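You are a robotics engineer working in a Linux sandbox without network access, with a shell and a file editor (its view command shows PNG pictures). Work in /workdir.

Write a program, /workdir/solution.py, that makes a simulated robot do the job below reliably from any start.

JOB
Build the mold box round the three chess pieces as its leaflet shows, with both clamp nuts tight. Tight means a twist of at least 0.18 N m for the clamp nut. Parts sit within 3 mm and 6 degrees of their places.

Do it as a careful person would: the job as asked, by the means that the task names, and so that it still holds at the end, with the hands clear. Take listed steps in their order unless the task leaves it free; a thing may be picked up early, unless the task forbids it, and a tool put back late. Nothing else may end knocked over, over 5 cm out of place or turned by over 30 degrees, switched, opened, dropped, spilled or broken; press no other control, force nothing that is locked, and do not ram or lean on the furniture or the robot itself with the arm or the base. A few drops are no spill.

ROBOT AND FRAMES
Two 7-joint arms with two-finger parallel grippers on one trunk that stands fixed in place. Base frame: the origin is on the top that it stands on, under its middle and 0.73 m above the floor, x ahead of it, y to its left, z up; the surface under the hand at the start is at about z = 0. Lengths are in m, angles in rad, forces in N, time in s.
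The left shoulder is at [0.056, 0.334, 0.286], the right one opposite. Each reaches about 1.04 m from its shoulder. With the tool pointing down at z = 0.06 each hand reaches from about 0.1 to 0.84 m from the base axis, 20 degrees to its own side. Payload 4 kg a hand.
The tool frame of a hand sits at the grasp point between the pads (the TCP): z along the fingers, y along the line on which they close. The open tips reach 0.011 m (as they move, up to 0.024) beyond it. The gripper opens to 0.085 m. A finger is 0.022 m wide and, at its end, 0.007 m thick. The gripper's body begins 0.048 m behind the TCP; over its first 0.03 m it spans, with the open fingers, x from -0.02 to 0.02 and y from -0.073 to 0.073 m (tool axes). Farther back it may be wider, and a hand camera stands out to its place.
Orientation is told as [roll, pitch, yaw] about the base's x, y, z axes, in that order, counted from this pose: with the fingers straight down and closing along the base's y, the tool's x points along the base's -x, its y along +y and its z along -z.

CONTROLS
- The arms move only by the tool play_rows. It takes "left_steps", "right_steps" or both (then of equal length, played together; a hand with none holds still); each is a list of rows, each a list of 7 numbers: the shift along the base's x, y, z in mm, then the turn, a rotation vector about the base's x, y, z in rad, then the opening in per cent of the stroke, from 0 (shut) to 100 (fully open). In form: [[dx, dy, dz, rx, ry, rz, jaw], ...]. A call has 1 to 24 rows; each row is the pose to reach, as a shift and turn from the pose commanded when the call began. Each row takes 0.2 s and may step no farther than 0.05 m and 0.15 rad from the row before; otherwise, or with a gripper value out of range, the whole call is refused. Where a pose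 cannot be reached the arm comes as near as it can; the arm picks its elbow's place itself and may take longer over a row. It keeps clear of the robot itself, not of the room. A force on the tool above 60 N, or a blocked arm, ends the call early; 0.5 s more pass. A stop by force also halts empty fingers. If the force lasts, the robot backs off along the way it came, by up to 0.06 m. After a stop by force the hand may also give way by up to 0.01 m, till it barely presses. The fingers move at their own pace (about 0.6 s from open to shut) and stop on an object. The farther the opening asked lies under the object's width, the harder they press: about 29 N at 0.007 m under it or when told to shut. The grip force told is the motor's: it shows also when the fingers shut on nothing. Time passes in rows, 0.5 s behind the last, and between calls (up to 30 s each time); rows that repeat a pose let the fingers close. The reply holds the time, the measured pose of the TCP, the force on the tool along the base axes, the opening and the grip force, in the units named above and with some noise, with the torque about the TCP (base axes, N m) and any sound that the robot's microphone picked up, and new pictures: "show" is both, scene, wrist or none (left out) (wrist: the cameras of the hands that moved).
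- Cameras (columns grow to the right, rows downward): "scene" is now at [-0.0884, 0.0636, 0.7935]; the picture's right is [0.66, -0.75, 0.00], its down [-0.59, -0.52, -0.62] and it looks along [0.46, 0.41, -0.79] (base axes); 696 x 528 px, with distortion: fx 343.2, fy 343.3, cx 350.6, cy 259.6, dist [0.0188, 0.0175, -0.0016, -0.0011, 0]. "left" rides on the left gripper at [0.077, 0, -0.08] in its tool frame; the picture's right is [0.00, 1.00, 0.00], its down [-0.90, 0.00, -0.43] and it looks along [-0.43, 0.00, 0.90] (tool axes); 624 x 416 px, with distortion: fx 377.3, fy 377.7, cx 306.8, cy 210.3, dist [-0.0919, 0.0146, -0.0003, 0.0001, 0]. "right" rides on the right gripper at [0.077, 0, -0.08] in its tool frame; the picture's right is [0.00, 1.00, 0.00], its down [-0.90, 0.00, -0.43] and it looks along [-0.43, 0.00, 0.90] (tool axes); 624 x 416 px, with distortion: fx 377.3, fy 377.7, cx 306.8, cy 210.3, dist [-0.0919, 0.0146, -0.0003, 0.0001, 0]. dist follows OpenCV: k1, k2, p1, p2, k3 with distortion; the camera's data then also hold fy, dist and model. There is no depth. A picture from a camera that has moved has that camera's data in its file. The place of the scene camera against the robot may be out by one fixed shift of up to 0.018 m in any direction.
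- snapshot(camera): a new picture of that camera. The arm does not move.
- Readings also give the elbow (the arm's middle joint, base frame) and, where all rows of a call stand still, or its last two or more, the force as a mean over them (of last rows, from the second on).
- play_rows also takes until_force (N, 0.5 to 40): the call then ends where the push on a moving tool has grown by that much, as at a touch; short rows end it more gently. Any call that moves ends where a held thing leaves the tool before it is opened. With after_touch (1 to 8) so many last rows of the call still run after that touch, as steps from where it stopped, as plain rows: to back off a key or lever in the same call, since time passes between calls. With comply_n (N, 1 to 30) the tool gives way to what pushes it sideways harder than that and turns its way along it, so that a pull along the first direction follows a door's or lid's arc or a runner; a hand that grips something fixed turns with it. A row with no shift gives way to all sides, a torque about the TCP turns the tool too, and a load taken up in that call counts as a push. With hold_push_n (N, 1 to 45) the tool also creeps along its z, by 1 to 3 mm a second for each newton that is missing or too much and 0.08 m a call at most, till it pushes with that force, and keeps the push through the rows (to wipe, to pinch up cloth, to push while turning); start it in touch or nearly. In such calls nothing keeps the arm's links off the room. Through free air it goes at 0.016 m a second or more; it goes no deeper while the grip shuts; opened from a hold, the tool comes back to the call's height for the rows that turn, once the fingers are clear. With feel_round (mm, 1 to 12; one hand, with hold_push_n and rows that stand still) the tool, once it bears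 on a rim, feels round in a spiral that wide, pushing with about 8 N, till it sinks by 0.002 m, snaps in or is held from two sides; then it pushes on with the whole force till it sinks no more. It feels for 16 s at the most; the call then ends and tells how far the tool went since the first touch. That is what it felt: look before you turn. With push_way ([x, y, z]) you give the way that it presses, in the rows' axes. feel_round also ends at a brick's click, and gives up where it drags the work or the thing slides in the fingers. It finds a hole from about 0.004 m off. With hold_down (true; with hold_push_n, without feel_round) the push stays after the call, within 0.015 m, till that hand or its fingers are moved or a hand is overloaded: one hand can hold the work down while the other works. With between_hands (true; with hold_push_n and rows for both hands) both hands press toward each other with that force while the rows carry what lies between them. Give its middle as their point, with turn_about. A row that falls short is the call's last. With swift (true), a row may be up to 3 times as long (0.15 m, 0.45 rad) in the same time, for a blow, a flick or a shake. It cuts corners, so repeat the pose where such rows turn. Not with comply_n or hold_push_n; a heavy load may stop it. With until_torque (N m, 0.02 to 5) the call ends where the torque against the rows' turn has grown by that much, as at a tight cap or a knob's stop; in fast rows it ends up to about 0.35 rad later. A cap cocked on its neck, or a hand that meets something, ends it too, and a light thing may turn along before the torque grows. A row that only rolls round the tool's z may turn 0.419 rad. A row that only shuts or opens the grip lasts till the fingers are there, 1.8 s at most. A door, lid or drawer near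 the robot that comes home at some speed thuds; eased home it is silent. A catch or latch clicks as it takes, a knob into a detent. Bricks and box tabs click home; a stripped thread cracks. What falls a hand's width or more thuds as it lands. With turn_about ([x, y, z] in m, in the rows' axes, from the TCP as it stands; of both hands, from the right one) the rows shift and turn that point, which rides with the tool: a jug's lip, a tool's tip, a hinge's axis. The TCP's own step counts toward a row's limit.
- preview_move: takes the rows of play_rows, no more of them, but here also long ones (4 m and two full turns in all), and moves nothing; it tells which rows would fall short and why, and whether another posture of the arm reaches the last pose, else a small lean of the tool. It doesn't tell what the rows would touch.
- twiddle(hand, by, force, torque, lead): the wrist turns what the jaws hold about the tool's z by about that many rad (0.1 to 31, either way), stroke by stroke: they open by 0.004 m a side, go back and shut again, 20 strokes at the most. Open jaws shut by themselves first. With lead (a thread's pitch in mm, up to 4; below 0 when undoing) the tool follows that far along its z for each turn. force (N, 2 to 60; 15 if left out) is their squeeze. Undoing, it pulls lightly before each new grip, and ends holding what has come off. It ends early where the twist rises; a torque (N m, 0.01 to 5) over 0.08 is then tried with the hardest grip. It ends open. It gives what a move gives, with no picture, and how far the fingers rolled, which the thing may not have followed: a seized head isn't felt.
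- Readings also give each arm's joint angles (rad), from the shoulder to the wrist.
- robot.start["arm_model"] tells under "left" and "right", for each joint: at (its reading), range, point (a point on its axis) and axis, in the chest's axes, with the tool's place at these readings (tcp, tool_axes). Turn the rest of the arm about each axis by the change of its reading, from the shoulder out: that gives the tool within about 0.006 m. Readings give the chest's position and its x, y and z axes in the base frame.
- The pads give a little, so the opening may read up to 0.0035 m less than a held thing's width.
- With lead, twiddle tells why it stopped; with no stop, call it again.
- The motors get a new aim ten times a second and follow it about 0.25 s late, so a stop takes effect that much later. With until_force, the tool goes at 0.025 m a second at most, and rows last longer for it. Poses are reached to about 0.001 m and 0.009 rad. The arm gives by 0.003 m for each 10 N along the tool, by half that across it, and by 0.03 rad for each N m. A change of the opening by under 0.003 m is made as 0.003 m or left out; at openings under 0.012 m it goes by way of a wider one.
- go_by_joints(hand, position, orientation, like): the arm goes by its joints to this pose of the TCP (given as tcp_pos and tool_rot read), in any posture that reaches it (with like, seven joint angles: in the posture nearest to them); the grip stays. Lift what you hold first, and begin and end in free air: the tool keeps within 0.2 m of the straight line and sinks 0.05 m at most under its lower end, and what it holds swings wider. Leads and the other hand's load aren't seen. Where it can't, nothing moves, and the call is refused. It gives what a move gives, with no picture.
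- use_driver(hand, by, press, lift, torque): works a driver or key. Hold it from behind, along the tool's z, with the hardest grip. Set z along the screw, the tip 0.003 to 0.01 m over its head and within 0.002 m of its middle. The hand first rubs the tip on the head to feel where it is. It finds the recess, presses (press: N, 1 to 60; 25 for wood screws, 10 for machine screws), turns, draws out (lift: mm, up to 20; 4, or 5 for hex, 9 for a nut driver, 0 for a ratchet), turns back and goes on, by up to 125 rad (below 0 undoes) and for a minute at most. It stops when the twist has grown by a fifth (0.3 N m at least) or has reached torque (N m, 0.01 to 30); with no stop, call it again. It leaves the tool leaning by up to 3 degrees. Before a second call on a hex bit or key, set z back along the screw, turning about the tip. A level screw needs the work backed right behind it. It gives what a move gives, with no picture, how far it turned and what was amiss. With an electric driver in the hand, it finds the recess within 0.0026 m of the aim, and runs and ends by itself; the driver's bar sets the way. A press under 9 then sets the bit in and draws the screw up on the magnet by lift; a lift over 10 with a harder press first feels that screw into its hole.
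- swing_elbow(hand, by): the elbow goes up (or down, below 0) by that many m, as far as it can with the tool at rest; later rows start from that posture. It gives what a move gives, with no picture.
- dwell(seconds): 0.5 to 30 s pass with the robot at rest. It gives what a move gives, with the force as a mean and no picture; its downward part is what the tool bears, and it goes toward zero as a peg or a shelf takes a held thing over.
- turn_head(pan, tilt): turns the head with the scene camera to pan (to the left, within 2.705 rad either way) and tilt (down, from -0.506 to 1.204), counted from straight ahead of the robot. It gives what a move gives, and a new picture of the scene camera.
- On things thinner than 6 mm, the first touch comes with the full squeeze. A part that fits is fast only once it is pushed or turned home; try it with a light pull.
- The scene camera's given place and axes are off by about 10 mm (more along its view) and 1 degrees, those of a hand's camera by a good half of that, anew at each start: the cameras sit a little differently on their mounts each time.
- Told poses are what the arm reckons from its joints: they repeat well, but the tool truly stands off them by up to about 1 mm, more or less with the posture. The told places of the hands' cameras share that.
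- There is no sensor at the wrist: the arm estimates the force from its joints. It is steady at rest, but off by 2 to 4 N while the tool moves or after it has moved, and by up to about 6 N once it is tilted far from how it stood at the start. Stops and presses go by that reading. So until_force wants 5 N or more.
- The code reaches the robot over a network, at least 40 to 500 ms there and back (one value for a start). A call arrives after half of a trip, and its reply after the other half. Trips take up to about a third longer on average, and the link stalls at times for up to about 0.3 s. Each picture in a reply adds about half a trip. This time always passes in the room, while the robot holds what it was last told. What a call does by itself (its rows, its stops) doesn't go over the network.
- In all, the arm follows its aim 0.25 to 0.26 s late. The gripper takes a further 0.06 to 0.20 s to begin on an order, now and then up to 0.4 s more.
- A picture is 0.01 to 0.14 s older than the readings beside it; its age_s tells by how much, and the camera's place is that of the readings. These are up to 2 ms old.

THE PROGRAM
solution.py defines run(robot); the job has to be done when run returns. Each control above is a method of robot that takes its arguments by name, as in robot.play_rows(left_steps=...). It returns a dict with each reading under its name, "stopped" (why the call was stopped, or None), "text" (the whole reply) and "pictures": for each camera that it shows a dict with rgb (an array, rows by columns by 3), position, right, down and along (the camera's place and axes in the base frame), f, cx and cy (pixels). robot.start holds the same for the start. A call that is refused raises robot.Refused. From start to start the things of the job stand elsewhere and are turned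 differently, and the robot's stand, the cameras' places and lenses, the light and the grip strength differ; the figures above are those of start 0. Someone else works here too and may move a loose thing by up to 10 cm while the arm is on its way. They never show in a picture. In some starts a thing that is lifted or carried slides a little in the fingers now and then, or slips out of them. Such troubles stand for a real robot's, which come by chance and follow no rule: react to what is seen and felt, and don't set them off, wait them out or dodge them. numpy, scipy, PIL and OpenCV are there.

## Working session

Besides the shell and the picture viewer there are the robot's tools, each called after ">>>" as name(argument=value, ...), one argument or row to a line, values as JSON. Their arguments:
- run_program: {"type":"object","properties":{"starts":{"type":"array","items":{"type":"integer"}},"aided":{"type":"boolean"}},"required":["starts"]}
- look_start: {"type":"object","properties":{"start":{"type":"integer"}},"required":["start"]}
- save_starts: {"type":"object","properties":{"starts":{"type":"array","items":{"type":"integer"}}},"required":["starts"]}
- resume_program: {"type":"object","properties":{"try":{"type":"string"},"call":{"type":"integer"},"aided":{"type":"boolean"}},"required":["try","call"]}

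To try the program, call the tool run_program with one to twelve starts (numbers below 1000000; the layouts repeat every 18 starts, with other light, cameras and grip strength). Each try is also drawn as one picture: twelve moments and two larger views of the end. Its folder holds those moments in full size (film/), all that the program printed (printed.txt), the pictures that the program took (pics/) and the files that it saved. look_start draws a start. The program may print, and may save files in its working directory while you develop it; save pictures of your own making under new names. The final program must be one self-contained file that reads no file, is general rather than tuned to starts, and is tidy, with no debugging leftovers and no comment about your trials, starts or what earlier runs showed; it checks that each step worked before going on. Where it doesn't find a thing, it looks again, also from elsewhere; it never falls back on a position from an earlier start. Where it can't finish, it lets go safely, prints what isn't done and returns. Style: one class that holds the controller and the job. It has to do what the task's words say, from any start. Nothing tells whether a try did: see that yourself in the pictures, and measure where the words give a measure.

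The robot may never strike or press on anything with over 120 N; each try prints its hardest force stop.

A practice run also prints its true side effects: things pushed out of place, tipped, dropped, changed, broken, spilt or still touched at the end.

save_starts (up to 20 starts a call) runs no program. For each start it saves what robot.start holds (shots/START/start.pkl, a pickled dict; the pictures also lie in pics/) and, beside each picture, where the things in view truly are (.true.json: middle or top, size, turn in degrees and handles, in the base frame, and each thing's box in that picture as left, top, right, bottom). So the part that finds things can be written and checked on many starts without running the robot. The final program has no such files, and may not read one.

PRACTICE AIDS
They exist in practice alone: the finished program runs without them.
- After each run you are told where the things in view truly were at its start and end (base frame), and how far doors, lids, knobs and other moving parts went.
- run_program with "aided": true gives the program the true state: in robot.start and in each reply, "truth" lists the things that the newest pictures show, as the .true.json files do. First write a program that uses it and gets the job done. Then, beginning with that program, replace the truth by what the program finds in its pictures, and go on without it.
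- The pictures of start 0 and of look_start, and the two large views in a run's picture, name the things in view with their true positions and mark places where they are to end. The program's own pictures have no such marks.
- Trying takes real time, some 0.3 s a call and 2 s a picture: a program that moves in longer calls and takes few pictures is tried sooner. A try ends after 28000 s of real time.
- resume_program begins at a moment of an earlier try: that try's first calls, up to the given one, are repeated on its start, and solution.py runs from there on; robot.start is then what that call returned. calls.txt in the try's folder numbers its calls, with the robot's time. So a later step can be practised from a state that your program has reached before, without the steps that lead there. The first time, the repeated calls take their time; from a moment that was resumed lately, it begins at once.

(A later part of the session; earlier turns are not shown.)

```bash
cd /workdir; wc -l src/*.py dev/*.py; cat src/00_head.py src/10_geometry.py src/20_models.py
```

```text
    16 src/00_head.py
   131 src/10_geometry.py
   150 src/20_models.py
   186 src/30_arm.py
   382 src/40_vision.py
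   806 src/50_class.py
   127 dev/ba.py
    30 dev/colours.py
    41 dev/drops.py
    35 dev/fitbase.py
    51 dev/fitparts.py
    17 dev/fitrack.py
   107 dev/hook.py
    14 dev/lay.py
    45 dev/lib.py
    40 dev/lib0.py
    38 dev/nut1.py
    19 dev/rectpieces.py
     6 dev/resume.py
    15 dev/sheet.py
    22 dev/stat.py
    31 dev/t1.py
    18 dev/t10.py
     5 dev/t2.py
    17 dev/t3.py
    20 dev/t4.py
    11 dev/t5.py
     9 dev/t6.py
    36 dev/t7.py
    26 dev/t8.py
    17 dev/t9.py
   119 dev/vis0.py
  2587 total
"""Builds the mold box round the three chess pieces.

The order is the leaflet's: chess pieces, corner posts, walls, top frame, clamp nuts.
Parts are found by their colour and measured by fitting their outlines in the pictures
of the hand cameras, which are first calibrated on the mold base. Each part is looked at
before it is taken, again in the hand over its seat, and once more after it is let go.
"""
from itertools import product
from types import SimpleNamespace

import cv2
import numpy as np
from scipy.optimize import least_squares
from scipy.spatial import Delaunay
from scipy.spatial.transform import Rotation


# ----------------------------------------------------------------------------
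# Poses (4 x 4 matrices) and meshes
# ----------------------------------------------------------------------------

UP = np.array([0.0, 0.0, 1.0])
TOOL_DOWN = np.diag([-1.0, 1.0, -1.0])


def pose_of(position=(0, 0, 0), rotation=None):
    pose = np.eye(4)
    pose[:3, 3] = position
    if rotation is not None:
        pose[:3, :3] = rotation
    return pose


def turn(vector):
    return cv2.Rodrigues(np.asarray(vector, float))[0]


def turn_vector(rotation):
    return Rotation.from_matrix(rotation).as_rotvec()


def flat_pose(x, y, z=0.0, yaw=0.0):
    return pose_of((x, y, z), turn((0, 0, yaw)))


def nudge(six):
    """The pose of a shift (three numbers) and a turn (three more)."""
    return pose_of(six[:3], turn(six[3:]))


def shifted(pose, shift):
    return pose_of(pose[:3, 3] + shift, pose[:3, :3])


def inverse(pose):
    return pose_of(-pose[:3, :3].T @ pose[:3, 3], pose[:3, :3].T)


def carry(pose, points):
    return np.asarray(points) @ pose[:3, :3].T + pose[:3, 3]


def yaw_of(pose):
    return np.arctan2(pose[1, 0], pose[0, 0])


def tilt_of(pose):
    return np.arccos(np.clip(pose[2, 2], -1, 1))


def apart(a, b):
    """Level distance between two poses."""
    return np.hypot(*(a[:2, 3] - b[:2, 3]))


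def rectangle(half_x, half_y, x=0.0, y=0.0):
    return np.array([[-1, -1], [1, -1], [1, 1], [-1, 1]]) * [half_x, half_y] + [x, y]


def circle(radius, x=0.0, y=0.0, sides=32):
    angle = np.arange(sides) * 2 * np.pi / sides
    radius = radius * (1 + np.pi ** 2 / (3 * sides ** 2))
    return radius * np.c_[np.cos(angle), np.sin(angle)] + [x, y]


def solid(shell, *holes, colour):
    """A closed mesh in m from rings (z, anticlockwise polygon) in mm, listed bottom up."""
    points, faces, ends = [], [], ([], [])
    for k, rings in enumerate((shell,) + holes):
        n, first = len(rings[0][1]), len(points)
        for z, polygon in rings:
            points += [(x, y, z) for x, y in polygon]
        for low in range(first, len(points) - n, n):
            for i in range(n):
                a, b = low + i, low + (i + 1) % n
                pair = [(a, b, b + n), (a, b + n, a + n)]
                faces += [face[::-1] for face in pair] if k else pair
        ends[0].append(np.arange(first, first + n))
        ends[1].append(np.arange(len(points) - n, len(points)))
    points = np.array(points, float)
    for loops, order in zip(ends, (-1, 1)):
        index = np.concatenate(loops)
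        for face in index[Delaunay(points[index, :2]).simplices]:
            middle = tuple(points[face, :2].mean(0))
            inside = sum(cv2.pointPolygonTest(points[loop, :2].astype("f4"), middle, False) > 0
                         for loop in loops)
            if inside == 1:
                faces.append(tuple(face[::order]))
    return mesh_of(points / 1000, np.array(faces), np.full(len(faces), colour))


def block(half_x, half_y, low, high, x=0.0, y=0.0, *, colour):
    polygon = rectangle(half_x, half_y, x, y)
    return solid([(low, polygon), (high, polygon)], colour=colour)


def turned(profile, x=0.0, y=0.0, sides=32):
    """The rings of a lathe profile of (z, radius)."""
    return [(z, circle(radius, x, y, sides)) for z, radius in profile]


def mesh_of(points, faces, colours):
    owner = {(face[i], face[(i + 1) % 3]): k for k, face in enumerate(faces) for i in range(3)}
    edges = [(a, b, k, owner[b, a]) for (a, b), k in owner.items() if a < b and (b, a) in owner]
    return SimpleNamespace(points=points, faces=faces, colours=colours, edges=np.array(edges))


def joined(*meshes):
    firsts = np.cumsum([(0, 0)] + [(len(mesh.points), len(mesh.faces)) for mesh in meshes], axis=0)
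    return SimpleNamespace(points=np.vstack([mesh.points for mesh in meshes]),
                           faces=np.vstack([mesh.faces + first[0] for mesh, first in zip(meshes, firsts)]),
                           edges=np.vstack([mesh.edges + first.repeat(2) for mesh, first in zip(meshes, firsts)]),
                           colours=np.concatenate([mesh.colours for mesh in meshes]))


def moved(mesh, pose):
    return SimpleNamespace(**{**vars(mesh), "points": carry(pose, mesh.points)})


def surface_points(mesh, spacing=0.003):
    points = []
    for a, b, c in mesh.points[mesh.faces]:
        steps = int(np.linalg.norm([b - a, c - a, c - b], axis=1).max() / spacing) + 1
        u, v = np.array(np.triu_indices(steps + 1))[:, :, None] / steps
        points.append(a + u * (b - a) + (1 - v) * (c - a))
    points = np.vstack(points)
    return points[np.unique(np.round(points / spacing), axis=0, return_index=True)[1]]


# ----------------------------------------------------------------------------
# The kit. Shapes are given in mm, with the origin in the middle of the underside.
# ----------------------------------------------------------------------------

BLUE, WHITE, PURPLE, GREEN, IVORY, YELLOW, ORANGE, WOOD, SHINY, STEEL, BLACK, PAPER = range(12)

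SOCKET_FLOOR, POCKET_FLOOR, BASE_TOP, WALL_TOP, FRAME_TOP, THREAD_TOP, STUD_TOP = 8, 11, 16, 78, 86, 92, 97
SOCKET_X, SOCKET_Y, STUD_X = 68, 36, 102
POCKETS = {"rook": (-39, 18.4), "bishop": (2, 15.9), "pawn": (39, 13.4)}
CORNERS = ((-1, -1), (1, -1), (1, 1), (-1, 1))
RACK_SLOTS = (("short wall", -60), ("long wall", -20), ("short wall", 20), ("long wall", 60))
RACK_FLOOR, RACK_TOP = 4, 16


def base_mesh():
    holes, floors = [], []
    for a, b in CORNERS:
        at = (a * SOCKET_X, b * SOCKET_Y)
        holes.append([(z, rectangle(half, half, *at))
                      for z, half in ((0, 10.25), (BASE_TOP - 2, 10.25), (BASE_TOP, 11.1))])
        floors.append(block(10.25, 10.25, 1, SOCKET_FLOOR, *at, colour=WHITE))
    for x, radius in POCKETS.values():
        holes.append(turned([(0, radius), (BASE_TOP - 2, radius), (BASE_TOP, radius + 0.85)], x))
        floors.append(solid(turned([(1, radius), (POCKET_FLOOR, radius)], x), colour=WHITE))
    studs = [solid(turned([(BASE_TOP, 3.3), (STUD_TOP, 3.3)], x, sides=8), colour=STEEL)
             for x in (-STUD_X, STUD_X)]
    slab = solid([(z, rectangle(118, 54)) for z in (0, BASE_TOP)], *holes, colour=BLUE)
    return joined(slab, *floors, *studs)


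def post_mesh():
    """A post with its grooves toward +x and +y."""
    def section(h, g):
        return np.array([(-h, -h), (h, -h), (h, -g), (5, -g), (5, g), (h, g),
                         (h, h), (g, h), (g, 5), (-g, 5), (-g, h), (-h, h)], float)
    return solid([(0, section(9, 3)), (1.6, section(10, 3)), (66.5, section(10, 3)),
                  (69, section(8.7, 4.2))], colour=PURPLE)


def wall_mesh(half):
    rings = ((0, half - 3, 1.7), (3, half, 2.5), (59, half, 2.5), (62, half - 3, 1.7))
    return solid([(z, rectangle(x, y)) for z, x, y in rings], colour=ORANGE)


def frame_mesh():
    bevel = ((0, 1.3), (1.5, 0), (6.5, 0), (8, 1.3))
    window = [(z, rectangle(63.8 + more, 31.8 + more)) for z, more in bevel]
    bores = [turned([(z, 3.35 + more) for z, more in bevel], x, sides=12) for x in (-STUD_X, STUD_X)]
    return solid([(z, rectangle(116, 48)) for z in (0, 8)], window, *bores, colour=GREEN)


def leaflet_mesh(foot):
    """A leaflet that leans back from the x axis toward +y, with a foot of this depth."""
    return solid([(0, rectangle(210, foot / 2, 0, foot / 2)), (265, rectangle(210, 1, 0, 134))], colour=PAPER)


def piece_mesh(*profile):
    return solid(turned(profile, sides=20), colour=IVORY)


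def pattern_of(face, half, cell, window=(0, 0)):
    """Points in and round a rectangular face, weighed to tell how well a colour fills just that face."""
    grid = np.dstack(np.meshgrid(*(np.arange(step / 2 - h - 3 * cell[0], h + 3 * cell[0], step)
                                   for h, step in zip(half, cell)))).reshape(-1, 2)
    inside = (np.abs(grid) < half).all(1) & ~(np.abs(grid) < window).all(1)
    points = carry(face, np.c_[grid, np.zeros(len(grid))] / 1000)
    points[:, 2] = np.maximum(points[:, 2].round(4), 0)
    return SimpleNamespace(points=points, cell=cell[0] / 1000,
                           weights=(inside / inside.sum() - ~inside / (~inside).sum()) / 2)


def kind_of(mesh, width=0, holds=(), deep=0, spins=1, turns=1, room=0, floor=2,
            pattern=None, hull=None, face=None, spacing=3):
    """A kind of thing and how it is held.

    width: between the pads; holds: points that the pads close on, `deep` above their tips;
    spins: ways for the hand to face; turns: ways that it fits its seat; room: extra opening;
    floor: the least height of the finger tips.
    """
    low, high = mesh.points.min(0), mesh.points.max(0)
    return SimpleNamespace(
        mesh=mesh, cloud=surface_points(hull or mesh, spacing / 1000), colour=mesh.colours[0], pattern=pattern,
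        face=face or mesh, middle=(low + high) / 2, half=(high - low) / 2, width=width / 1000, deep=deep / 1000,
        holds=np.array(holds) / 1000, spins=spins, turns=turns, room=room / 1000, floor=floor / 1000)


ANY = 24
ROOK_STEM = ((0, 18), (7, 18), (8, 17), (12, 10.8), (36, 9.5), (36.2, 13.5))
LEAFLET_FACE = pose_of((0, 0.067, 0.1325), turn((np.arctan2(265, 134), 0, 0)))
KINDS = {
    "base": kind_of(base_mesh(), spacing=4, pattern=pattern_of(flat_pose(0, 0, BASE_TOP / 1000), (118, 54), (6, 6))),
    "rack": kind_of(block(72, 75.5, 0, RACK_TOP, colour=WOOD), spacing=5,
                    pattern=pattern_of(flat_pose(0, 0, RACK_TOP / 1000), (72, 75), (6, 6))),
    "rest": kind_of(block(112, 48, 0, 12, colour=WOOD), spacing=5),
    "leaflet": kind_of(leaflet_mesh(2), hull=leaflet_mesh(193), spacing=12,
                       pattern=pattern_of(LEAFLET_FACE, (210, 148), (12, 24))),
    "rook": kind_of(piece_mesh(*ROOK_STEM, (44, 13.5), (47, 12)), 27, [(0, 0, 41)], 11, ANY, ANY, 18,
                    face=joined(piece_mesh(*ROOK_STEM, (40, 13.5)), solid(turned([(40, 14), (49, 14)]), colour=BLACK))),
    "bishop": kind_of(piece_mesh((0, 15.5), (7, 15.5), (8, 14.5), (12, 9.6), (33.2, 4.8), (33.4, 8.9),
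                                 (35, 8.9), (35.2, 4.5), (40.6, 8.4), (43.6, 8.4), (55, 1.8)),
                      18, [(0, 0, 37)], 11, ANY, ANY, 18),
    "pawn": kind_of(piece_mesh((0, 13), (7, 13), (8, 12), (12, 8.4), (27.2, 4.4), (27.4, 8.9), (29, 8.9),
                               (29.2, 4), (31.8, 6.6), (34.7, 7.8), (38.1, 7.8), (41, 6.6), (43.2, 4.2),
                               (44.4, 1.4)), 18, [(0, 0, 31)], 11, ANY, ANY, 18),
    "post": kind_of(post_mesh(), 20, [(0, 0, 57)], 12, 4, 1, 18),
    "long wall": kind_of(wall_mesh(62.5), 5, [(0, 0, 54)], 9, 2, 2, 18),
    "short wall": kind_of(wall_mesh(30.5), 5, [(0, 0, 54)], 6, 2, 2, 18),
    "frame": kind_of(frame_mesh(), 16, [(x, y, 4) for x in (0, -22, 22, -40, 40) for y in (-40, 40)], 7, 2, 2, 16,
                     floor=-5, pattern=pattern_of(flat_pose(0, 0, 0.02), (116, 48), (5, 5), (64, 32))),
    "nut": kind_of(solid(turned([(0, 13), (14, 13)], sides=24),
                         turned([(0, 4), (1.5, 3), (12.5, 3), (14, 4)], sides=12), colour=YELLOW),
                   26, [(0, 0, 7)], 2.5, ANY, ANY, 16,
                   face=solid(*(turned([(13.8, radius), (14, radius)], sides=24) for radius in (12.9, 3.8)), colour=SHINY)),
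}


SMALL_PARTS = {PURPLE: ("post",), IVORY: ("rook", "bishop", "pawn", "nut")}


def thing_of(kind, pose):
    """A thing on the table; `seen_from` is the distance of the look that placed it."""
    return SimpleNamespace(kind=kind, pose=pose, seen_from=np.inf, sure=False, failed=[])


def body_of(thing):
    return KINDS[thing.kind].mesh, thing.pose


def middle_of(thing):
    return carry(thing.pose, KINDS[thing.kind].middle)


def seat_of(kind, x, y, z, quarter_turns, mouth, stop=None):
    """A part's place on the base, and how far above that it first meets its guide and stops sliding in."""
    return SimpleNamespace(kind=kind, pose=flat_pose(x / 1000, y / 1000, z / 1000, quarter_turns * np.pi / 2),
                           depth=(mouth - z) / 1000, stop=((stop or z) - z) / 1000, part=None)


def leaflet_steps():
    return [
        [seat_of(kind, x, 0, POCKET_FLOOR, 0, BASE_TOP) for kind, (x, _) in POCKETS.items()],
        [seat_of("post", a * SOCKET_X, b * SOCKET_Y, SOCKET_FLOOR, k, BASE_TOP)
         for k, (a, b) in enumerate(CORNERS)],
        [seat_of("short wall", x, 0, BASE_TOP, 1, WALL_TOP - 1) for x in (-SOCKET_X, SOCKET_X)]
        + [seat_of("long wall", 0, y, BASE_TOP, 0, WALL_TOP - 1) for y in (-SOCKET_Y, SOCKET_Y)],
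        [seat_of("frame", 0, 0, WALL_TOP, 0, STUD_TOP)],
        [seat_of("nut", x, 0, FRAME_TOP, 0, STUD_TOP, THREAD_TOP) for x in (-STUD_X, STUD_X)],
    ]
```

```bash
cd /workdir; cat src/30_arm.py src/40_vision.py
```

```text
# ----------------------------------------------------------------------------
# Gripper and arm
# ----------------------------------------------------------------------------

HANDS = ("left", "right")
STROKE = 0.085
CAMERA_AT = np.array([0.077, 0.0, -0.08])
CAMERA_LOOKS = np.array([-0.43, 0.0, 0.903])


def tip_reach(opening):
    """How far the finger tips stand beyond the TCP."""
    return np.sqrt(0.0575 ** 2 - (opening / 2 - 0.0057) ** 2) - 0.033


def gripper_boxes(opening):
    """The gripper as boxes (middle, half size) in the tool frame; the fingers come first."""
    inner, tip = opening * 500, tip_reach(opening) * 1000
    finger = [(11, inner, inner + 7.5, tip - 38, tip), (8, inner + 7, inner + 14, tip - 40, tip - 9),
              (14, inner, inner + 32, tip - 58, tip - 38)]
    spans = [(-x, x, side * a, side * b, low, high) for x, a, b, low, high in finger for side in (-1, 1)]
    spans += [(-20, 20, -max(66, inner + 32), max(66, inner + 32), -95, min(tip - 58, -40)),
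              (-45, 45, -45, 45, -330, -80), (-62, -38, -18, 18, -112, -68),
              (40, 104, -20, 20, -115, -70), (40, 95, -48, 48, -162, -132)]
    spans = np.array(spans).reshape(-1, 3, 2) / 1000
    return spans.mean(2), np.abs(np.diff(spans)[..., 0]) / 2


def finger_mesh(opening):
    middles, halves = (1000 * array[:6] for array in gripper_boxes(opening))
    return joined(*(block(h[0] + 1, h[1] + 0.5, m[2] - h[2], m[2] + h[2] + 1, m[0], m[1], colour=BLACK)
                    for m, h in zip(middles, halves)))


def box_gap(pose, boxes, cloud, within=0.04):
    """The least distance, up to `within`, between points and boxes that ride on a pose."""
    middles, halves = boxes
    points = carry(inverse(pose), cloud)
    near = (points > (middles - halves).min(0) - within) & (points < (middles + halves).max(0) + within)
    beyond = np.abs(points[near.all(1)][:, None] - middles) - halves
    gaps = np.linalg.norm(np.maximum(beyond, 0), axis=2) + np.minimum(beyond.max(2), 0)
    return gaps.min(initial=within)


def lowest(pose, boxes):
    middles, halves = boxes
    return (carry(pose, middles)[:, 2] - halves @ np.abs(pose[2, :3])).min()


def tool_rotation(yaw, pitch=0.0, roll=0.0):
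    return Rotation.from_euler("xyz", (roll, pitch, yaw)).as_matrix() @ TOOL_DOWN


def tool_angles(pose):
    """Roll, pitch and yaw as the robot tells them."""
    return Rotation.from_matrix(pose[:3, :3] @ TOOL_DOWN).as_euler("xyz")


def arm_of(model, chest):
    points = carry(chest, model["point"])
    axes = np.array(model["axis"]) @ chest[:3, :3].T
    tool = chest @ pose_of(model["tcp"], Rotation.from_matrix(np.array(model["tool_axes"]).T).as_matrix())
    return SimpleNamespace(at=np.array(model["at"]), limits=np.array(model["range"]), points=points,
                           axes=axes / np.linalg.norm(axes, axis=1)[:, None], tool=tool, shoulder=points[1])


def forward(arm, joints):
    """The tool's pose and its Jacobian."""
    rotation, shift, points, axes = np.eye(3), np.zeros(3), [], []
    for point, axis, angle in zip(arm.points, arm.axes, joints - arm.at):
        points.append(rotation @ point + shift)
        axes.append(rotation @ axis)
        rotation = rotation @ turn(axis * angle)
        shift = points[-1] - rotation @ point
    tool = pose_of(shift, rotation) @ arm.tool
    return tool, np.vstack([np.cross(axes, tool[:3, 3] - np.array(points)).T, np.array(axes).T])


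def follow(arm, joints, pose, rounds, mobility=np.ones(7)):
    """The joints that reach a pose by the least motion, or None."""
    for _ in range(rounds):
        tool, jacobian = forward(arm, joints)
        error = np.r_[pose[:3, 3] - tool[:3, 3], cv2.Rodrigues(pose[:3, :3] @ tool[:3, :3].T)[0][:, 0]]
        if np.abs(error).max() < 0.001:
            return joints
        jacobian = jacobian * mobility
        step = jacobian.T @ np.linalg.solve(jacobian @ jacobian.T + 1e-4 * np.eye(6), error)
        joints = joints + step * min(1, 0.6 / np.abs(step).max())
    return None


def slack(arm, joints):
    """How far the joints are from their ends; a nearly straight elbow counts as an end."""
    if joints is None:
        return -1.0
    return min((joints - arm.limits[:, 0]).min(), (arm.limits[:, 1] - joints).min(), (joints[3] - 0.2) / 2)


def upright_posture(arm, pose):
    """The joints for a pose with the elbow up, or None."""
    wrist = pose[:3, 3] - pose[:3, 2] * np.linalg.norm(arm.points[5] - arm.tool[:3, 3]) - arm.shoulder
    if not 0.235 < np.linalg.norm(wrist) < 0.735:
        return None
    bearing, way = np.arctan2(wrist[1], wrist[0]), np.sign(arm.axes[0, 2])
    seed = [way * bearing, 0.6, 0, 1.6, 0, 0.95, np.pi - way * (bearing - tool_angles(pose)[2])]
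    joints = follow(arm, np.array(seed), pose, 25, np.array([1, 1, 0, 1, 1, 1, 1]))
    return None if joints is None else (joints + np.pi) % (2 * np.pi) - np.pi


def route(start, goal, height, extra_turn, pivot=None):
    """Poses up to a height, across (straight, or round a pivot) and down to the goal."""
    first, last = tool_angles(start), tool_angles(goal)
    last[2] = first[2] + (last[2] - first[2] + np.pi) % (2 * np.pi) - np.pi + extra_turn
    a, b = (np.r_[pose[:2, 3], max(height, pose[2, 3])] for pose in (start, goal))
    path = line(start, pose_of(a, start[:3, :3]))
    count = int(max(np.linalg.norm(b - a) / 0.012, np.abs(last - first).max() / 0.06)) + 1
    for t in np.arange(1, count + 1) / count:
        at = a + t * (b - a)
        if pivot is not None:
            u, v = (complex(*(end[:2] - pivot[:2])) for end in (a, b))
            spot = np.exp(np.log(u) + t * (np.log(v) - np.log(u)))
            at[:2] = pivot[:2] + [spot.real, spot.imag]
        path.append(pose_of(at, tool_rotation(*(first + t * (last - first))[::-1])))
    return path + line(path[-1], goal)[1:]


def between(a, b, t):
    rotation = turn(t * turn_vector(b[:3, :3] @ a[:3, :3].T)) @ a[:3, :3]
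    return pose_of(a[:3, 3] + t * (b[:3, 3] - a[:3, 3]), rotation)


def step_between(a, b):
    """The shift and the turn from one pose to another, in base axes."""
    return np.r_[b[:3, 3] - a[:3, 3], turn_vector(b[:3, :3] @ a[:3, :3].T)]


def line(start, goal):
    step = step_between(start, goal)
    count = int(max(np.linalg.norm(step[:3]) / 0.012, np.linalg.norm(step[3:]) / 0.06)) + 1
    return [between(start, goal, t) for t in np.arange(count + 1) / count]


def paced(path, stride, eased):
    """One pose per row along a path, at most `stride` m and 0.125 rad apart."""
    steps = np.array([step_between(a, b) for a, b in zip(path, path[1:])])
    cost = np.maximum(np.linalg.norm(steps[:, :3], axis=1) / stride, np.linalg.norm(steps[:, 3:], axis=1) / 0.125)
    marks = np.r_[0, np.cumsum(cost + 1e-6)]
    speeds = np.ones(int(np.ceil(marks[-1])))
    if eased:
        speeds = np.r_[0.4, speeds, 0.4]
    places = np.interp(np.cumsum(speeds) / speeds.sum() * marks[-1], marks, np.arange(len(path)))
    lows = np.minimum(places.astype(int), len(path) - 2)
    return [between(path[k], path[k + 1], at - k) for k, at in zip(lows, places)]


def rod(a, b, radius):
    """Points on a rod with round ends."""
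    k = np.arange(100) + 0.5
    ring = np.sqrt(1 - (1 - k / 50) ** 2)
    ball = radius * np.c_[ring * np.cos(2.4 * k), ring * np.sin(2.4 * k), 1 - k / 50]
    return (np.linspace(a, b, int(np.linalg.norm(np.subtract(a, b)) / 0.03) + 2)[:, None] + ball).reshape(-1, 3)


def trunk_cloud(arms):
    """Points on the trunk, the mast and the arms' columns."""
    return np.vstack([rod((0, 0, 0), (0, 0, 0.3), 0.055), rod((-0.05, 0, 0.3), (-0.05, 0, 0.8), 0.04)]
                     + [rod(arm.points[0] * [1, 1, 0], arm.shoulder - 0.04 * UP, 0.055) for arm in arms]
                     + [rod(arm.shoulder, arm.shoulder, 0.075) for arm in arms])


def aimed_tool(target, distance, yaw, slant):
    """The tool's pose when its camera has the target a little above the middle of its picture."""
    sight = np.array([-0.3, 0.0, 0.954])
    rotation = tool_rotation(yaw, 0.305 - slant)
    return pose_of(target - rotation @ (distance * sight + CAMERA_AT), rotation)


def grasps_of(kind, lean):
    """Poses of the tool in a part's frame, as (spin, how far off its middle, pose)."""
    for hold, spin in product(kind.holds, range(kind.spins)):
        rotation = tool_rotation(2 * np.pi * spin / kind.spins, lean)
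        pose = pose_of(hold - rotation[:, 2] * (tip_reach(kind.width) - kind.deep), rotation)
        low = lowest(pose, gripper_boxes(kind.width))
        yield spin, abs(hold[0]), shifted(pose, UP * max(0, kind.floor - low))


# ----------------------------------------------------------------------------
# Vision. A body is a pair (mesh, pose); a view is a picture without distortion.
# ----------------------------------------------------------------------------

# The mix of red, green and blue that falls off at the rim of each colour.
EDGE_KEYS = {BLUE: (-1, 0, 1), WHITE: (1, 0, 0), PURPLE: (0.8, -1, 0.2), GREEN: (-0.5, 1, -0.5),
             IVORY: (1, 0, -1), YELLOW: (1, 0, -1), ORANGE: (1, -0.5, -0.5), WOOD: (1, 0, -1),
             PAPER: (0.2, 0.2, 0.2), SHINY: (0, 0, 0)}
# Least hue, greatest hue and least saturation.
HUES = {BLUE: (205, 240, 0.3), PURPLE: (246, 290, 0.22), GREEN: (105, 160, 0.2), IVORY: (32, 58, 0.12),
        YELLOW: (32, 58, 0.16), ORANGE: (18, 42, 0.35), WOOD: (18, 45, 0.2)}
# BLENDS[a, b]: a thing of colour a can't be made out next to one of colour b; the last column is the table.
BLENDS = np.eye(PAPER + 1, PAPER + 2, dtype=bool)
BLENDS[:, [STEEL, BLACK, PAPER]] = True
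BLENDS[np.ix_([IVORY, YELLOW, WOOD], [IVORY, YELLOW, ORANGE, WOOD])] = True


def colour_cast(rgb):
    """The commonest near-grey of a picture, as a share of its green."""
    pixels = cv2.blur(rgb.astype("f4"), (5, 5))[::4, ::4].reshape(-1, 3)
    pixels = pixels[(pixels.min(1) > 35) & (pixels.max(1) < 240)]
    casts, cast = np.log(pixels / pixels[:, 1:2]), np.zeros(3)
    for radius in (0.22, 0.12, 0.07, 0.05, 0.04):
        near = casts[np.linalg.norm(casts - cast, axis=1) < radius]
        if len(near) > 50:
            cast = np.median(near, axis=0)
    return np.exp(cast)


def view_of(picture, cast):
    height, width = picture["rgb"].shape[:2]
    f, border = picture["f"], np.array([28, 18])
    lens = np.array([[f, 0, picture["cx"]], [0, picture.get("fy", f), picture["cy"]], [0, 0, 1]])
    centre = lens[:2, 2] + border
    u, v = cv2.initUndistortRectifyMap(
        lens, np.array(picture.get("dist", np.zeros(5)), float), None,
        np.array([[f, 0, centre[0]], [0, f, centre[1]], [0, 0, 1]]),
        (width + 2 * border[0], height + 2 * border[1]), cv2.CV_32FC1)
    rgb = cv2.remap((picture["rgb"] / cast).astype("f4"), u, v, cv2.INTER_CUBIC, borderMode=cv2.BORDER_REPLICATE)
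    axes = np.array([picture["right"], picture["down"], picture["along"]]).T
    told = pose_of(picture["position"], Rotation.from_matrix(axes).as_matrix())
    hsv = cv2.cvtColor(cv2.GaussianBlur(np.maximum(rgb, 0), (0, 0), 0.9) / 255, cv2.COLOR_RGB2HSV)
    return SimpleNamespace(rgb=rgb, hsv=hsv, f=f, centre=centre, told=told, pose=told, fingers=[],
                           valid=(u > 1) & (u < width - 2) & (v > 1) & (v < height - 2))


def grown(mask, pixels):
    return cv2.dilate(mask.astype("u1"), np.ones((2 * pixels + 1,) * 2)) > 0


def paper_mask(view):
    """Where a picture is bright and has print on it."""
    grey = view.rgb.mean(2)
    blank = cv2.morphologyEx(grey, cv2.MORPH_CLOSE, np.ones((7, 7)))
    bright = blank > 1.35 * np.percentile(grey[view.valid], 30)
    printed = grown(bright & (grey < 0.7 * blank), 14) & bright & (view.hsv[..., 1] < 0.3)
    return ~grown(~grown(printed, 8), 8) & view.valid


def colour_mask(view, colour):
    if colour == PAPER:
        return paper_mask(view)
    low, high, vivid = HUES[colour]
    hue, saturation, value = np.moveaxis(view.hsv, 2, 0)
    return (hue > low) & (hue < high) & (saturation > vivid) & (saturation * value > 0.035) & view.valid


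def flatten(view, points):
    """Pixels of points in the camera's frame."""
    return points[..., :2] / np.maximum(points[..., 2:], 1e-3) * view.f + view.centre


def project(view, points):
    return flatten(view, carry(inverse(view.pose), points))


def on_level(view, pixel, z):
    ray = view.pose[:3, :3] @ np.r_[(np.asarray(pixel) - view.centre) / view.f, 1]
    return view.pose[:3, 3] + ray * (z - view.pose[2, 3]) / min(ray[2], -0.05)


def sample(image, pixels):
    grid = pixels.astype("f4")
    return cv2.remap(image.astype("f4", copy=False), grid[..., 0], grid[..., 1], cv2.INTER_LINEAR)


def front_faces(view, bodies):
    """The triangles that face the camera, in its frame, and their colours."""
    corners = np.concatenate([carry(inverse(view.pose) @ pose, mesh.points)[mesh.faces] for mesh, pose in bodies])
    front = np.linalg.det(corners) < -1e-14
    return corners[front], np.concatenate([mesh.colours for mesh, _ in bodies])[front]


def first_hit(view, corners, pixels):
    """For each pixel the nearest triangle (or -1) and its depth."""
    flat = flatten(view, corners)
    near = np.flatnonzero(((flat.max(1) >= pixels.min(0)) & (flat.min(1) <= pixels.max(0))).all(1)
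                          | (corners[..., 2].min(1) < 0.001))
    if not len(near):
        return np.full(len(pixels), -1), np.full(len(pixels), np.inf)
    rays = np.c_[(pixels - view.centre) / view.f, np.ones(len(pixels))].astype("f4")
    maps = np.linalg.inv(corners[near]).astype("f4")
    a, b, c = (rays @ maps[:, :, k].T for k in range(3))
    nearness = (a + b + c) * ((a >= 0) & (b >= 0) & (c >= 0))
    best = nearness.max(1)
    return np.where(best > 0, near[nearness.argmax(1)], -1), 1 / np.maximum(best, 1e-6)


def silhouette(view, bodies):
    mask = np.zeros(view.valid.shape, "u1")
    if bodies:
        corners = front_faces(view, bodies)[0]
        corners = corners[corners[..., 2].min(1) > 0.01]
        for triangle in np.round(flatten(view, corners) * 8).astype("i4"):
            cv2.fillConvexPoly(mask, triangle, 1, shift=3)
    return mask > 0


def outline(view, mesh, pose, others, count=260):
    """Points on a body's rim that are in sight, with the outward normal in the picture."""
    points = carry(inverse(view.pose) @ pose, mesh.points)
    front = np.linalg.det(points[mesh.faces]) < 0
    a, b, face, other = mesh.edges.T
    rim = (front[face] != front[other]) & (np.minimum(points[a, 2], points[b, 2]) > 0.03)
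    rim &= np.isin(mesh.colours[face], list(EDGE_KEYS))
    a, b, colour = np.where(front[face], a, b)[rim], np.where(front[face], b, a)[rim], mesh.colours[face[rim]]
    run = flatten(view, points[b]) - flatten(view, points[a])
    length = np.hypot(*run.T) + 1e-9
    spacing = np.clip(length.sum() / (3 * count), 1.5, 5.0)
    along = np.arange(spacing / 2, length.sum(), spacing)
    k = np.searchsorted(np.cumsum(length), along)
    t = 1 + (along - np.cumsum(length)[k]) / length[k]
    t = (t * points[a[k], 2] / (t * points[a[k], 2] + (1 - t) * points[b[k], 2]))[:, None]
    spots = points[a[k]] * (1 - t) + points[b[k]] * t
    pixels = flatten(view, spots)
    inside = ((pixels > 5) & (pixels < np.array(view.valid.shape[::-1]) - 6)).all(1)
    k, spots, pixels = k[inside], spots[inside], pixels[inside]
    normals, seen = np.c_[-run[k, 1], run[k, 0]] / length[k, None], np.ones(len(k), bool)
    if len(k):
        corners, colours = front_faces(view, [(mesh, pose)] + others + view.fingers)
        colours = np.r_[colours, -1]
        seen = first_hit(view, corners, pixels + 0.05 * normals)[1] > spots[:, 2] - 0.001
        for offset in (-2, -1, 1, 3):
            beside = pixels + offset * normals
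            there = colours[first_hit(view, corners, beside)[0]]
            seen &= there == colour[k] if offset < 0 else ~BLENDS[colour[k], there]
            seen &= view.valid[beside[:, 1].astype(int), beside[:, 0].astype(int)]
    return SimpleNamespace(points=carry(inverse(pose) @ view.pose, spots[seen]), pixels=pixels[seen],
                           normals=normals[seen], colours=colour[k][seen])


def find_edges(view, rim, reach):
    """How far along its normal each rim point has an edge in the picture, and how clear that is."""
    steps = np.arange(-reach - 1.5, reach + 1.51, 0.5)
    lines = rim.pixels[:, None] + steps[:, None] * rim.normals[:, None]
    sideways = (rim.normals[:, ::-1] * [1, -1])[:, None]
    profiles = np.mean([sample(view.rgb, lines + side * sideways) for side in (-1.2, 0, 1.2)], axis=0)
    profiles = (profiles[:, 1:] + profiles[:, :-1]) / 2
    key = np.einsum("nsc,nc->ns", profiles, np.array([EDGE_KEYS[colour] for colour in rim.colours]))
    light = np.where(rim.colours[:, None] == PAPER, 1, profiles.sum(2) + 1)
    # This is nought where only the shading changes.
    drop = (key[:, :-3] * light[:, 3:] - key[:, 3:] * light[:, :-3]) / light.mean(1, keepdims=True)
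    change = np.linalg.norm(profiles[:, :-3] - profiles[:, 3:], axis=2) / 2
    drop = np.where(rim.colours[:, None] == SHINY, change, drop)
    before, here, after, offsets = drop[:, :-2], drop[:, 1:-1], drop[:, 2:], steps[3:-3]
    peaks = np.where((here >= before) & (here > after), here, 0)
    best = np.arange(len(key)), (peaks * np.exp(-0.5 * (offsets / reach) ** 2)).argmax(1)
    bend = np.minimum(before[best] - 2 * here[best] + after[best], -1e-6)
    offset = offsets[best[1]] + np.clip(0.25 * (before[best] - after[best]) / bend, -0.25, 0.25)
    return offset, np.clip((peaks[best] - 3) / 8, 0, 1)


def fit(views, mesh, pose, doubt, others=(), reaches=(8, 4, 2.5), axes=None):
    """Moves a body till its rim lies on the edges in the pictures.

    doubt: how far it may be from `pose` (three shifts and three turns, about the pose `axes`).
    The result's support is the share of the rim that the pictures bear out.
    """
    axes = pose_of(pose[:3, 3]) if axes is None else axes
    local, state = inverse(axes) @ pose, np.zeros(7)
    scale = np.r_[doubt, 0.25]
    result = SimpleNamespace(pose=pose, support=0.0, count=0, miss=np.inf)
    for reach in reaches:
        rows, offsets, weights = [], [], []
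        for view in views:
            rim = outline(view, mesh, result.pose, list(others))
            if len(rim.pixels):
                offset, weight = find_edges(view, rim, reach)
                seen = carry(inverse(view.pose) @ result.pose, rim.points)
                pull = np.c_[rim.normals, -(rim.normals * seen[:, :2]).sum(1) / seen[:, 2]] * view.f / seen[:, 2:]
                pull = pull @ (view.pose[:3, :3].T @ axes[:3, :3])
                lever = carry(inverse(axes) @ result.pose, rim.points) - state[:3]
                rows.append(np.c_[pull, np.cross(lever, pull), rim.colours != WHITE])
                offsets.append(offset - state[6] * (rim.colours != WHITE))
                weights.append(weight)
        if sum(map(len, rows)) < 12:
            return SimpleNamespace(pose=pose, support=0.0, count=0, miss=np.inf)
        rows, offsets, weights = np.vstack(rows) * scale, np.concatenate(offsets), np.concatenate(weights)
        trust, step = min(1.0, 60 / len(rows)) / 0.3 ** 2, np.zeros(7)
        for width in np.geomspace(reach, max(0.5, reach / 5), 5):
            robust = trust * weights / (1 + ((offsets - rows @ step) / width) ** 2) ** 2
            step = np.linalg.solve((rows.T * robust) @ rows + np.eye(7), (rows.T * robust) @ offsets - state / scale)
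        state = state + step * scale
        misses = np.abs(offsets - rows @ step)
        result = SimpleNamespace(pose=axes @ nudge(state[:6]) @ local, count=len(rows),
                                 support=np.mean((misses < 1.0) & (weights > 0.2)),
                                 miss=np.mean(np.where(weights > 0.2, np.minimum(misses, 2), 2)))
    return result


def doubt_of(level, height, tilt, yaw):
    """Doubts in mm and degrees as the six numbers that `fit` takes."""
    return np.r_[np.array([level, level, height]) / 1000, np.radians([tilt, tilt, yaw])]


def agreement(view, mesh, pose, others=()):
    """How well a body's colour fills just its shape in a picture, and the share of it that is in sight."""
    points = carry(inverse(view.pose) @ pose, mesh.points)
    if points[:, 2].max() < 0.05:
        return 0.0, 0.0
    size = np.array(view.valid.shape[::-1])
    flat = np.clip(flatten(view, points), -size, 2 * size)
    step = max(np.sqrt(np.ptp(flat, axis=0).prod() / 900), 1)
    grid = np.dstack(np.meshgrid(*(np.arange(low - 3 * step, high + 3 * step, step)
                                   for low, high in zip(flat.min(0), flat.max(0)))))
    pixels, own = grid.reshape(-1, 2), front_faces(view, [(mesh, pose)])[0]
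    shape = first_hit(view, own, pixels)[0] >= 0
    corners, colours = front_faces(view, [(mesh, pose)] + list(others) + view.fingers)
    hit = first_hit(view, corners, pixels)[0]
    colour, there = mesh.colours[0], np.r_[colours, -1][hit]
    valid = sample(view.valid, grid).ravel() > 0.9
    mine = (hit >= 0) & (hit < len(own)) & (there == colour) & valid
    round_it = grown(shape.reshape(grid.shape[:2]), 3).ravel() & ~mine & ~BLENDS[colour, there] & valid
    coloured = sample(colour_mask(view, colour), grid).ravel() > 0.5
    return ((coloured & mine).sum() / max((mine | coloured & round_it).sum(), 1),
            mine.sum() / max(shape.sum(), 1))


def search(views, kind, others=()):
    """The level pose at which a kind's pattern agrees best with the pictures, and how well (up to 1)."""
    pattern, fields, layers = kind.pattern, [], []
    for view in views:
        known = view.valid & ~silhouette(view, list(others) + view.fingers)
        fields.append(np.dstack([(2.0 * colour_mask(view, kind.colour) - 1) * known, known]).astype("f4"))
    xs, ys = np.arange(-0.3, 0.95, pattern.cell), np.arange(-1.1, 1.1, pattern.cell)
    for z in np.unique(pattern.points[:, 2]):
        ground = np.dstack(np.meshgrid(xs, ys, z))
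        total = sum(sample(field, project(view, ground)) for view, field in zip(views, fields))
        layers.append((total[..., 0] / np.maximum(total[..., 1], 1), pattern.points[:, 2] == z))
    half = int(np.linalg.norm(pattern.points[:, :2], axis=1).max() / pattern.cell) + 1
    best = (None, -np.inf)
    for yaw in np.radians(np.arange(0, 180 if len(layers) == 1 else 360, 4)):
        u, v = np.round(pattern.points @ turn((0, 0, yaw))[:2].T / pattern.cell).astype(int).T + half
        scores = 0
        for layer, rows in layers:
            kernel = np.zeros((2 * half + 1,) * 2, "f4")
            np.add.at(kernel, (v[rows], u[rows]), pattern.weights[rows])
            scores = scores + cv2.filter2D(layer, -1, kernel, borderType=cv2.BORDER_CONSTANT)
        row, column = np.unravel_index(scores.argmax(), scores.shape)
        if scores[row, column] > best[1]:
            best = (flat_pose(xs[column], ys[row], 0, yaw), scores[row, column])
    return best


def blobs(view, colour, bodies):
    """The middles of patches of a colour, of a small part's size, that the bodies don't account for."""
    alike = [body for body in bodies if BLENDS[colour, body[0].colours[0]]]
    mask = colour_mask(view, colour) & ~grown(silhouette(view, alike + view.fingers), 3)
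    stats, middles = cv2.connectedComponentsWithStats(grown(~grown(~mask, 1), 1).astype("u1"))[2:]
    found = []
    for area, middle in zip(stats[1:, cv2.CC_STAT_AREA], middles[1:]):
        distance = np.linalg.norm(on_level(view, middle, 0.02) - view.pose[:3, 3])
        if distance < 0.6 and 0.012 < np.sqrt(area) * distance / view.f < 0.07:
            found.append(middle)
    return found


def turned_by_grooves(view, pose):
    """A post's pose, turned so that its grooves lie where the picture has them, and how plain that is."""
    patch = np.array([(x, y, 69) for x in (6.2, 7.2, 8.2) for y in (-1.5, 0, 1.5)]) / 1000
    turns = [pose @ flat_pose(0, 0, 0, k * np.pi / 2) for k in range(4)]
    top = np.median(sample(view.rgb, project(view, carry(pose, patch - [0.0072, 0, 0]))[None])[0], axis=0)
    unlike = np.array([np.linalg.norm(sample(view.rgb, project(view, carry(way, patch))[None])[0] - top, axis=1).mean()
                       for way in turns]) / (np.linalg.norm(top) + 1)
    pairs = np.log(unlike + 0.03) + np.log(np.roll(unlike, -1) + 0.03)
    return turns[pairs.argmax()], pairs.max() - np.sort(pairs)[-2]


def has_bore(view, pose):
    """Whether the top of a nut at this pose is darker in its middle."""
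    bore, ring = (np.median(sample(view.rgb, project(view, carry(pose, np.c_[circle(radius), np.full(32, 14)] / 1000))[None])
                            .sum(2)) for radius in (1.8, 8))
    return bore < 0.7 * ring


def recognise(view, pixel, names, z, others):
    """The upright small part that best explains the patch round a pixel, as (kind, pose), or None."""
    options = []
    for name in names:
        kind = KINDS[name]
        spot = on_level(view, pixel, z + kind.cloud[:, 2].mean())
        for yaw in (0, 0.52, 1.05) if name == "post" else (0,):
            doubt = doubt_of(8, 0.2, 0.05, 15 if name == "post" else 0.01)
            result = fit([view], kind.mesh, flat_pose(*spot[:2], z, yaw), doubt, others, (10, 5, 2.5))
            if name == "nut":
                result = fit([view], kind.face, result.pose, doubt, others, (4, 3, 2.5))
            score, in_sight = agreement(view, kind.mesh, result.pose, others)
            if in_sight < 0.6 or score < 0.65 or result.support < 0.4:
                continue
            if name != "nut":
                options.append((score - 0.15 * result.miss, name, result.pose))
            elif result.support > 0.65 and has_bore(view, result.pose):
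                return name, result.pose
    return max(options, key=lambda option: option[0])[1:] if options else None


def shows_wall(view, wall, others):
    """Whether a wall's top edge is where it should be, or None where it is hidden."""
    kind = KINDS[wall.kind]
    points = carry(wall.pose, np.linspace(-0.85, 0.85, 21)[:, None] * [kind.half[0], 0, 0] + 2 * kind.middle)
    pixels = project(view, points)
    depths = first_hit(view, front_faces(view, others + view.fingers)[0], pixels)[1]
    seen = (sample(view.valid, pixels[None])[0] > 0.9) & (depths > carry(inverse(view.pose), points)[:, 2] - 0.002)
    vivid = colour_mask(view, ORANGE) & (view.hsv[..., 1] > 0.6)
    return bool(sample(grown(vivid, 1), pixels[None])[0, seen].mean() > 0.4) if seen.sum() > 8 else None


def shows_part(view, part, others):
    """Whether a picture from close above bears out a loose part's pose, which is refined by it."""
    if "wall" in part.kind:
        return shows_wall(view, part, others) is not False
    result = fit([view], KINDS[part.kind].face, part.pose, doubt_of(1.2, 0.3, 0.1, 1), others, (6, 3, 2.5))
    if result.support > 0.6:
        part.pose = result.pose
    return result.support > 0.4 or result.count < 30


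def fit_rack(views, pose, others):
    """The rack and the walls in it, or nothing. Of its four ways round, one has the walls on the vivid orange."""
    options = []
    for k in range(4):
        rack = pose @ flat_pose(0, 0, 0, k * np.pi / 2)
        for reaches in ((10, 5), (4, 2.5)):
            walls = [thing_of(kind, rack @ flat_pose(0, y / 1000, RACK_FLOOR / 1000)) for kind, y in RACK_SLOTS]
            bodies = [body_of(wall) for wall in walls]
            result = fit(views, KINDS["rack"].mesh, rack, doubt_of(8, 0.3, 0.1, 4), others + bodies, reaches)
            rack = result.pose
        vivid = np.concatenate([view.hsv[..., 1][silhouette(view, bodies) & view.valid] for view in views])
        if result.support > 0.5 and len(vivid):
            options.append((vivid.mean(), [thing_of("rack", rack)] + walls))
    return max(options, key=lambda option: option[0], default=(0, []))[1]


def fit_frame(views, pose, others):
    result = fit(views, KINDS["frame"].mesh, shifted(pose, 0.012 * UP), doubt_of(8, 5, 6, 4), others, (12, 8, 4, 2.5))
    return [thing_of("frame", result.pose)] if result.support > 0.5 else []


def solve_mounts(sightings, guess):
    """The base's pose and each camera's true pose on its told one, and the error that is left.

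    sightings: (hand, the camera's told pose, the base's pose as that camera saw it).
    """
    hands = sorted({hand for hand, _, _ in sightings})
    corners = np.c_[rectangle(0.1, 0.05), np.zeros(4)]

    def unpack(x):
        return (guess @ flat_pose(x[0], x[1], 0, x[2]),
                {hand: nudge(x[3 + 6 * k:9 + 6 * k]) for k, hand in enumerate(hands)})

    def errors(x):
        base, mounts = unpack(x)
        return np.array([carry(told @ mounts[hand] @ seen, corners) - carry(base, corners)
                         for hand, told, seen in sightings])

    def residuals(x):
        return np.r_[errors(x).ravel() / 0.001, x[3:] / np.tile([0.006, 0.006, 0.01, 0.01, 0.01, 0.01], len(hands))]

    x = least_squares(residuals, np.zeros(3 + 6 * len(hands)), x_scale=0.01).x
    return (*unpack(x), np.linalg.norm(errors(x), axis=2).mean(1).max())
```

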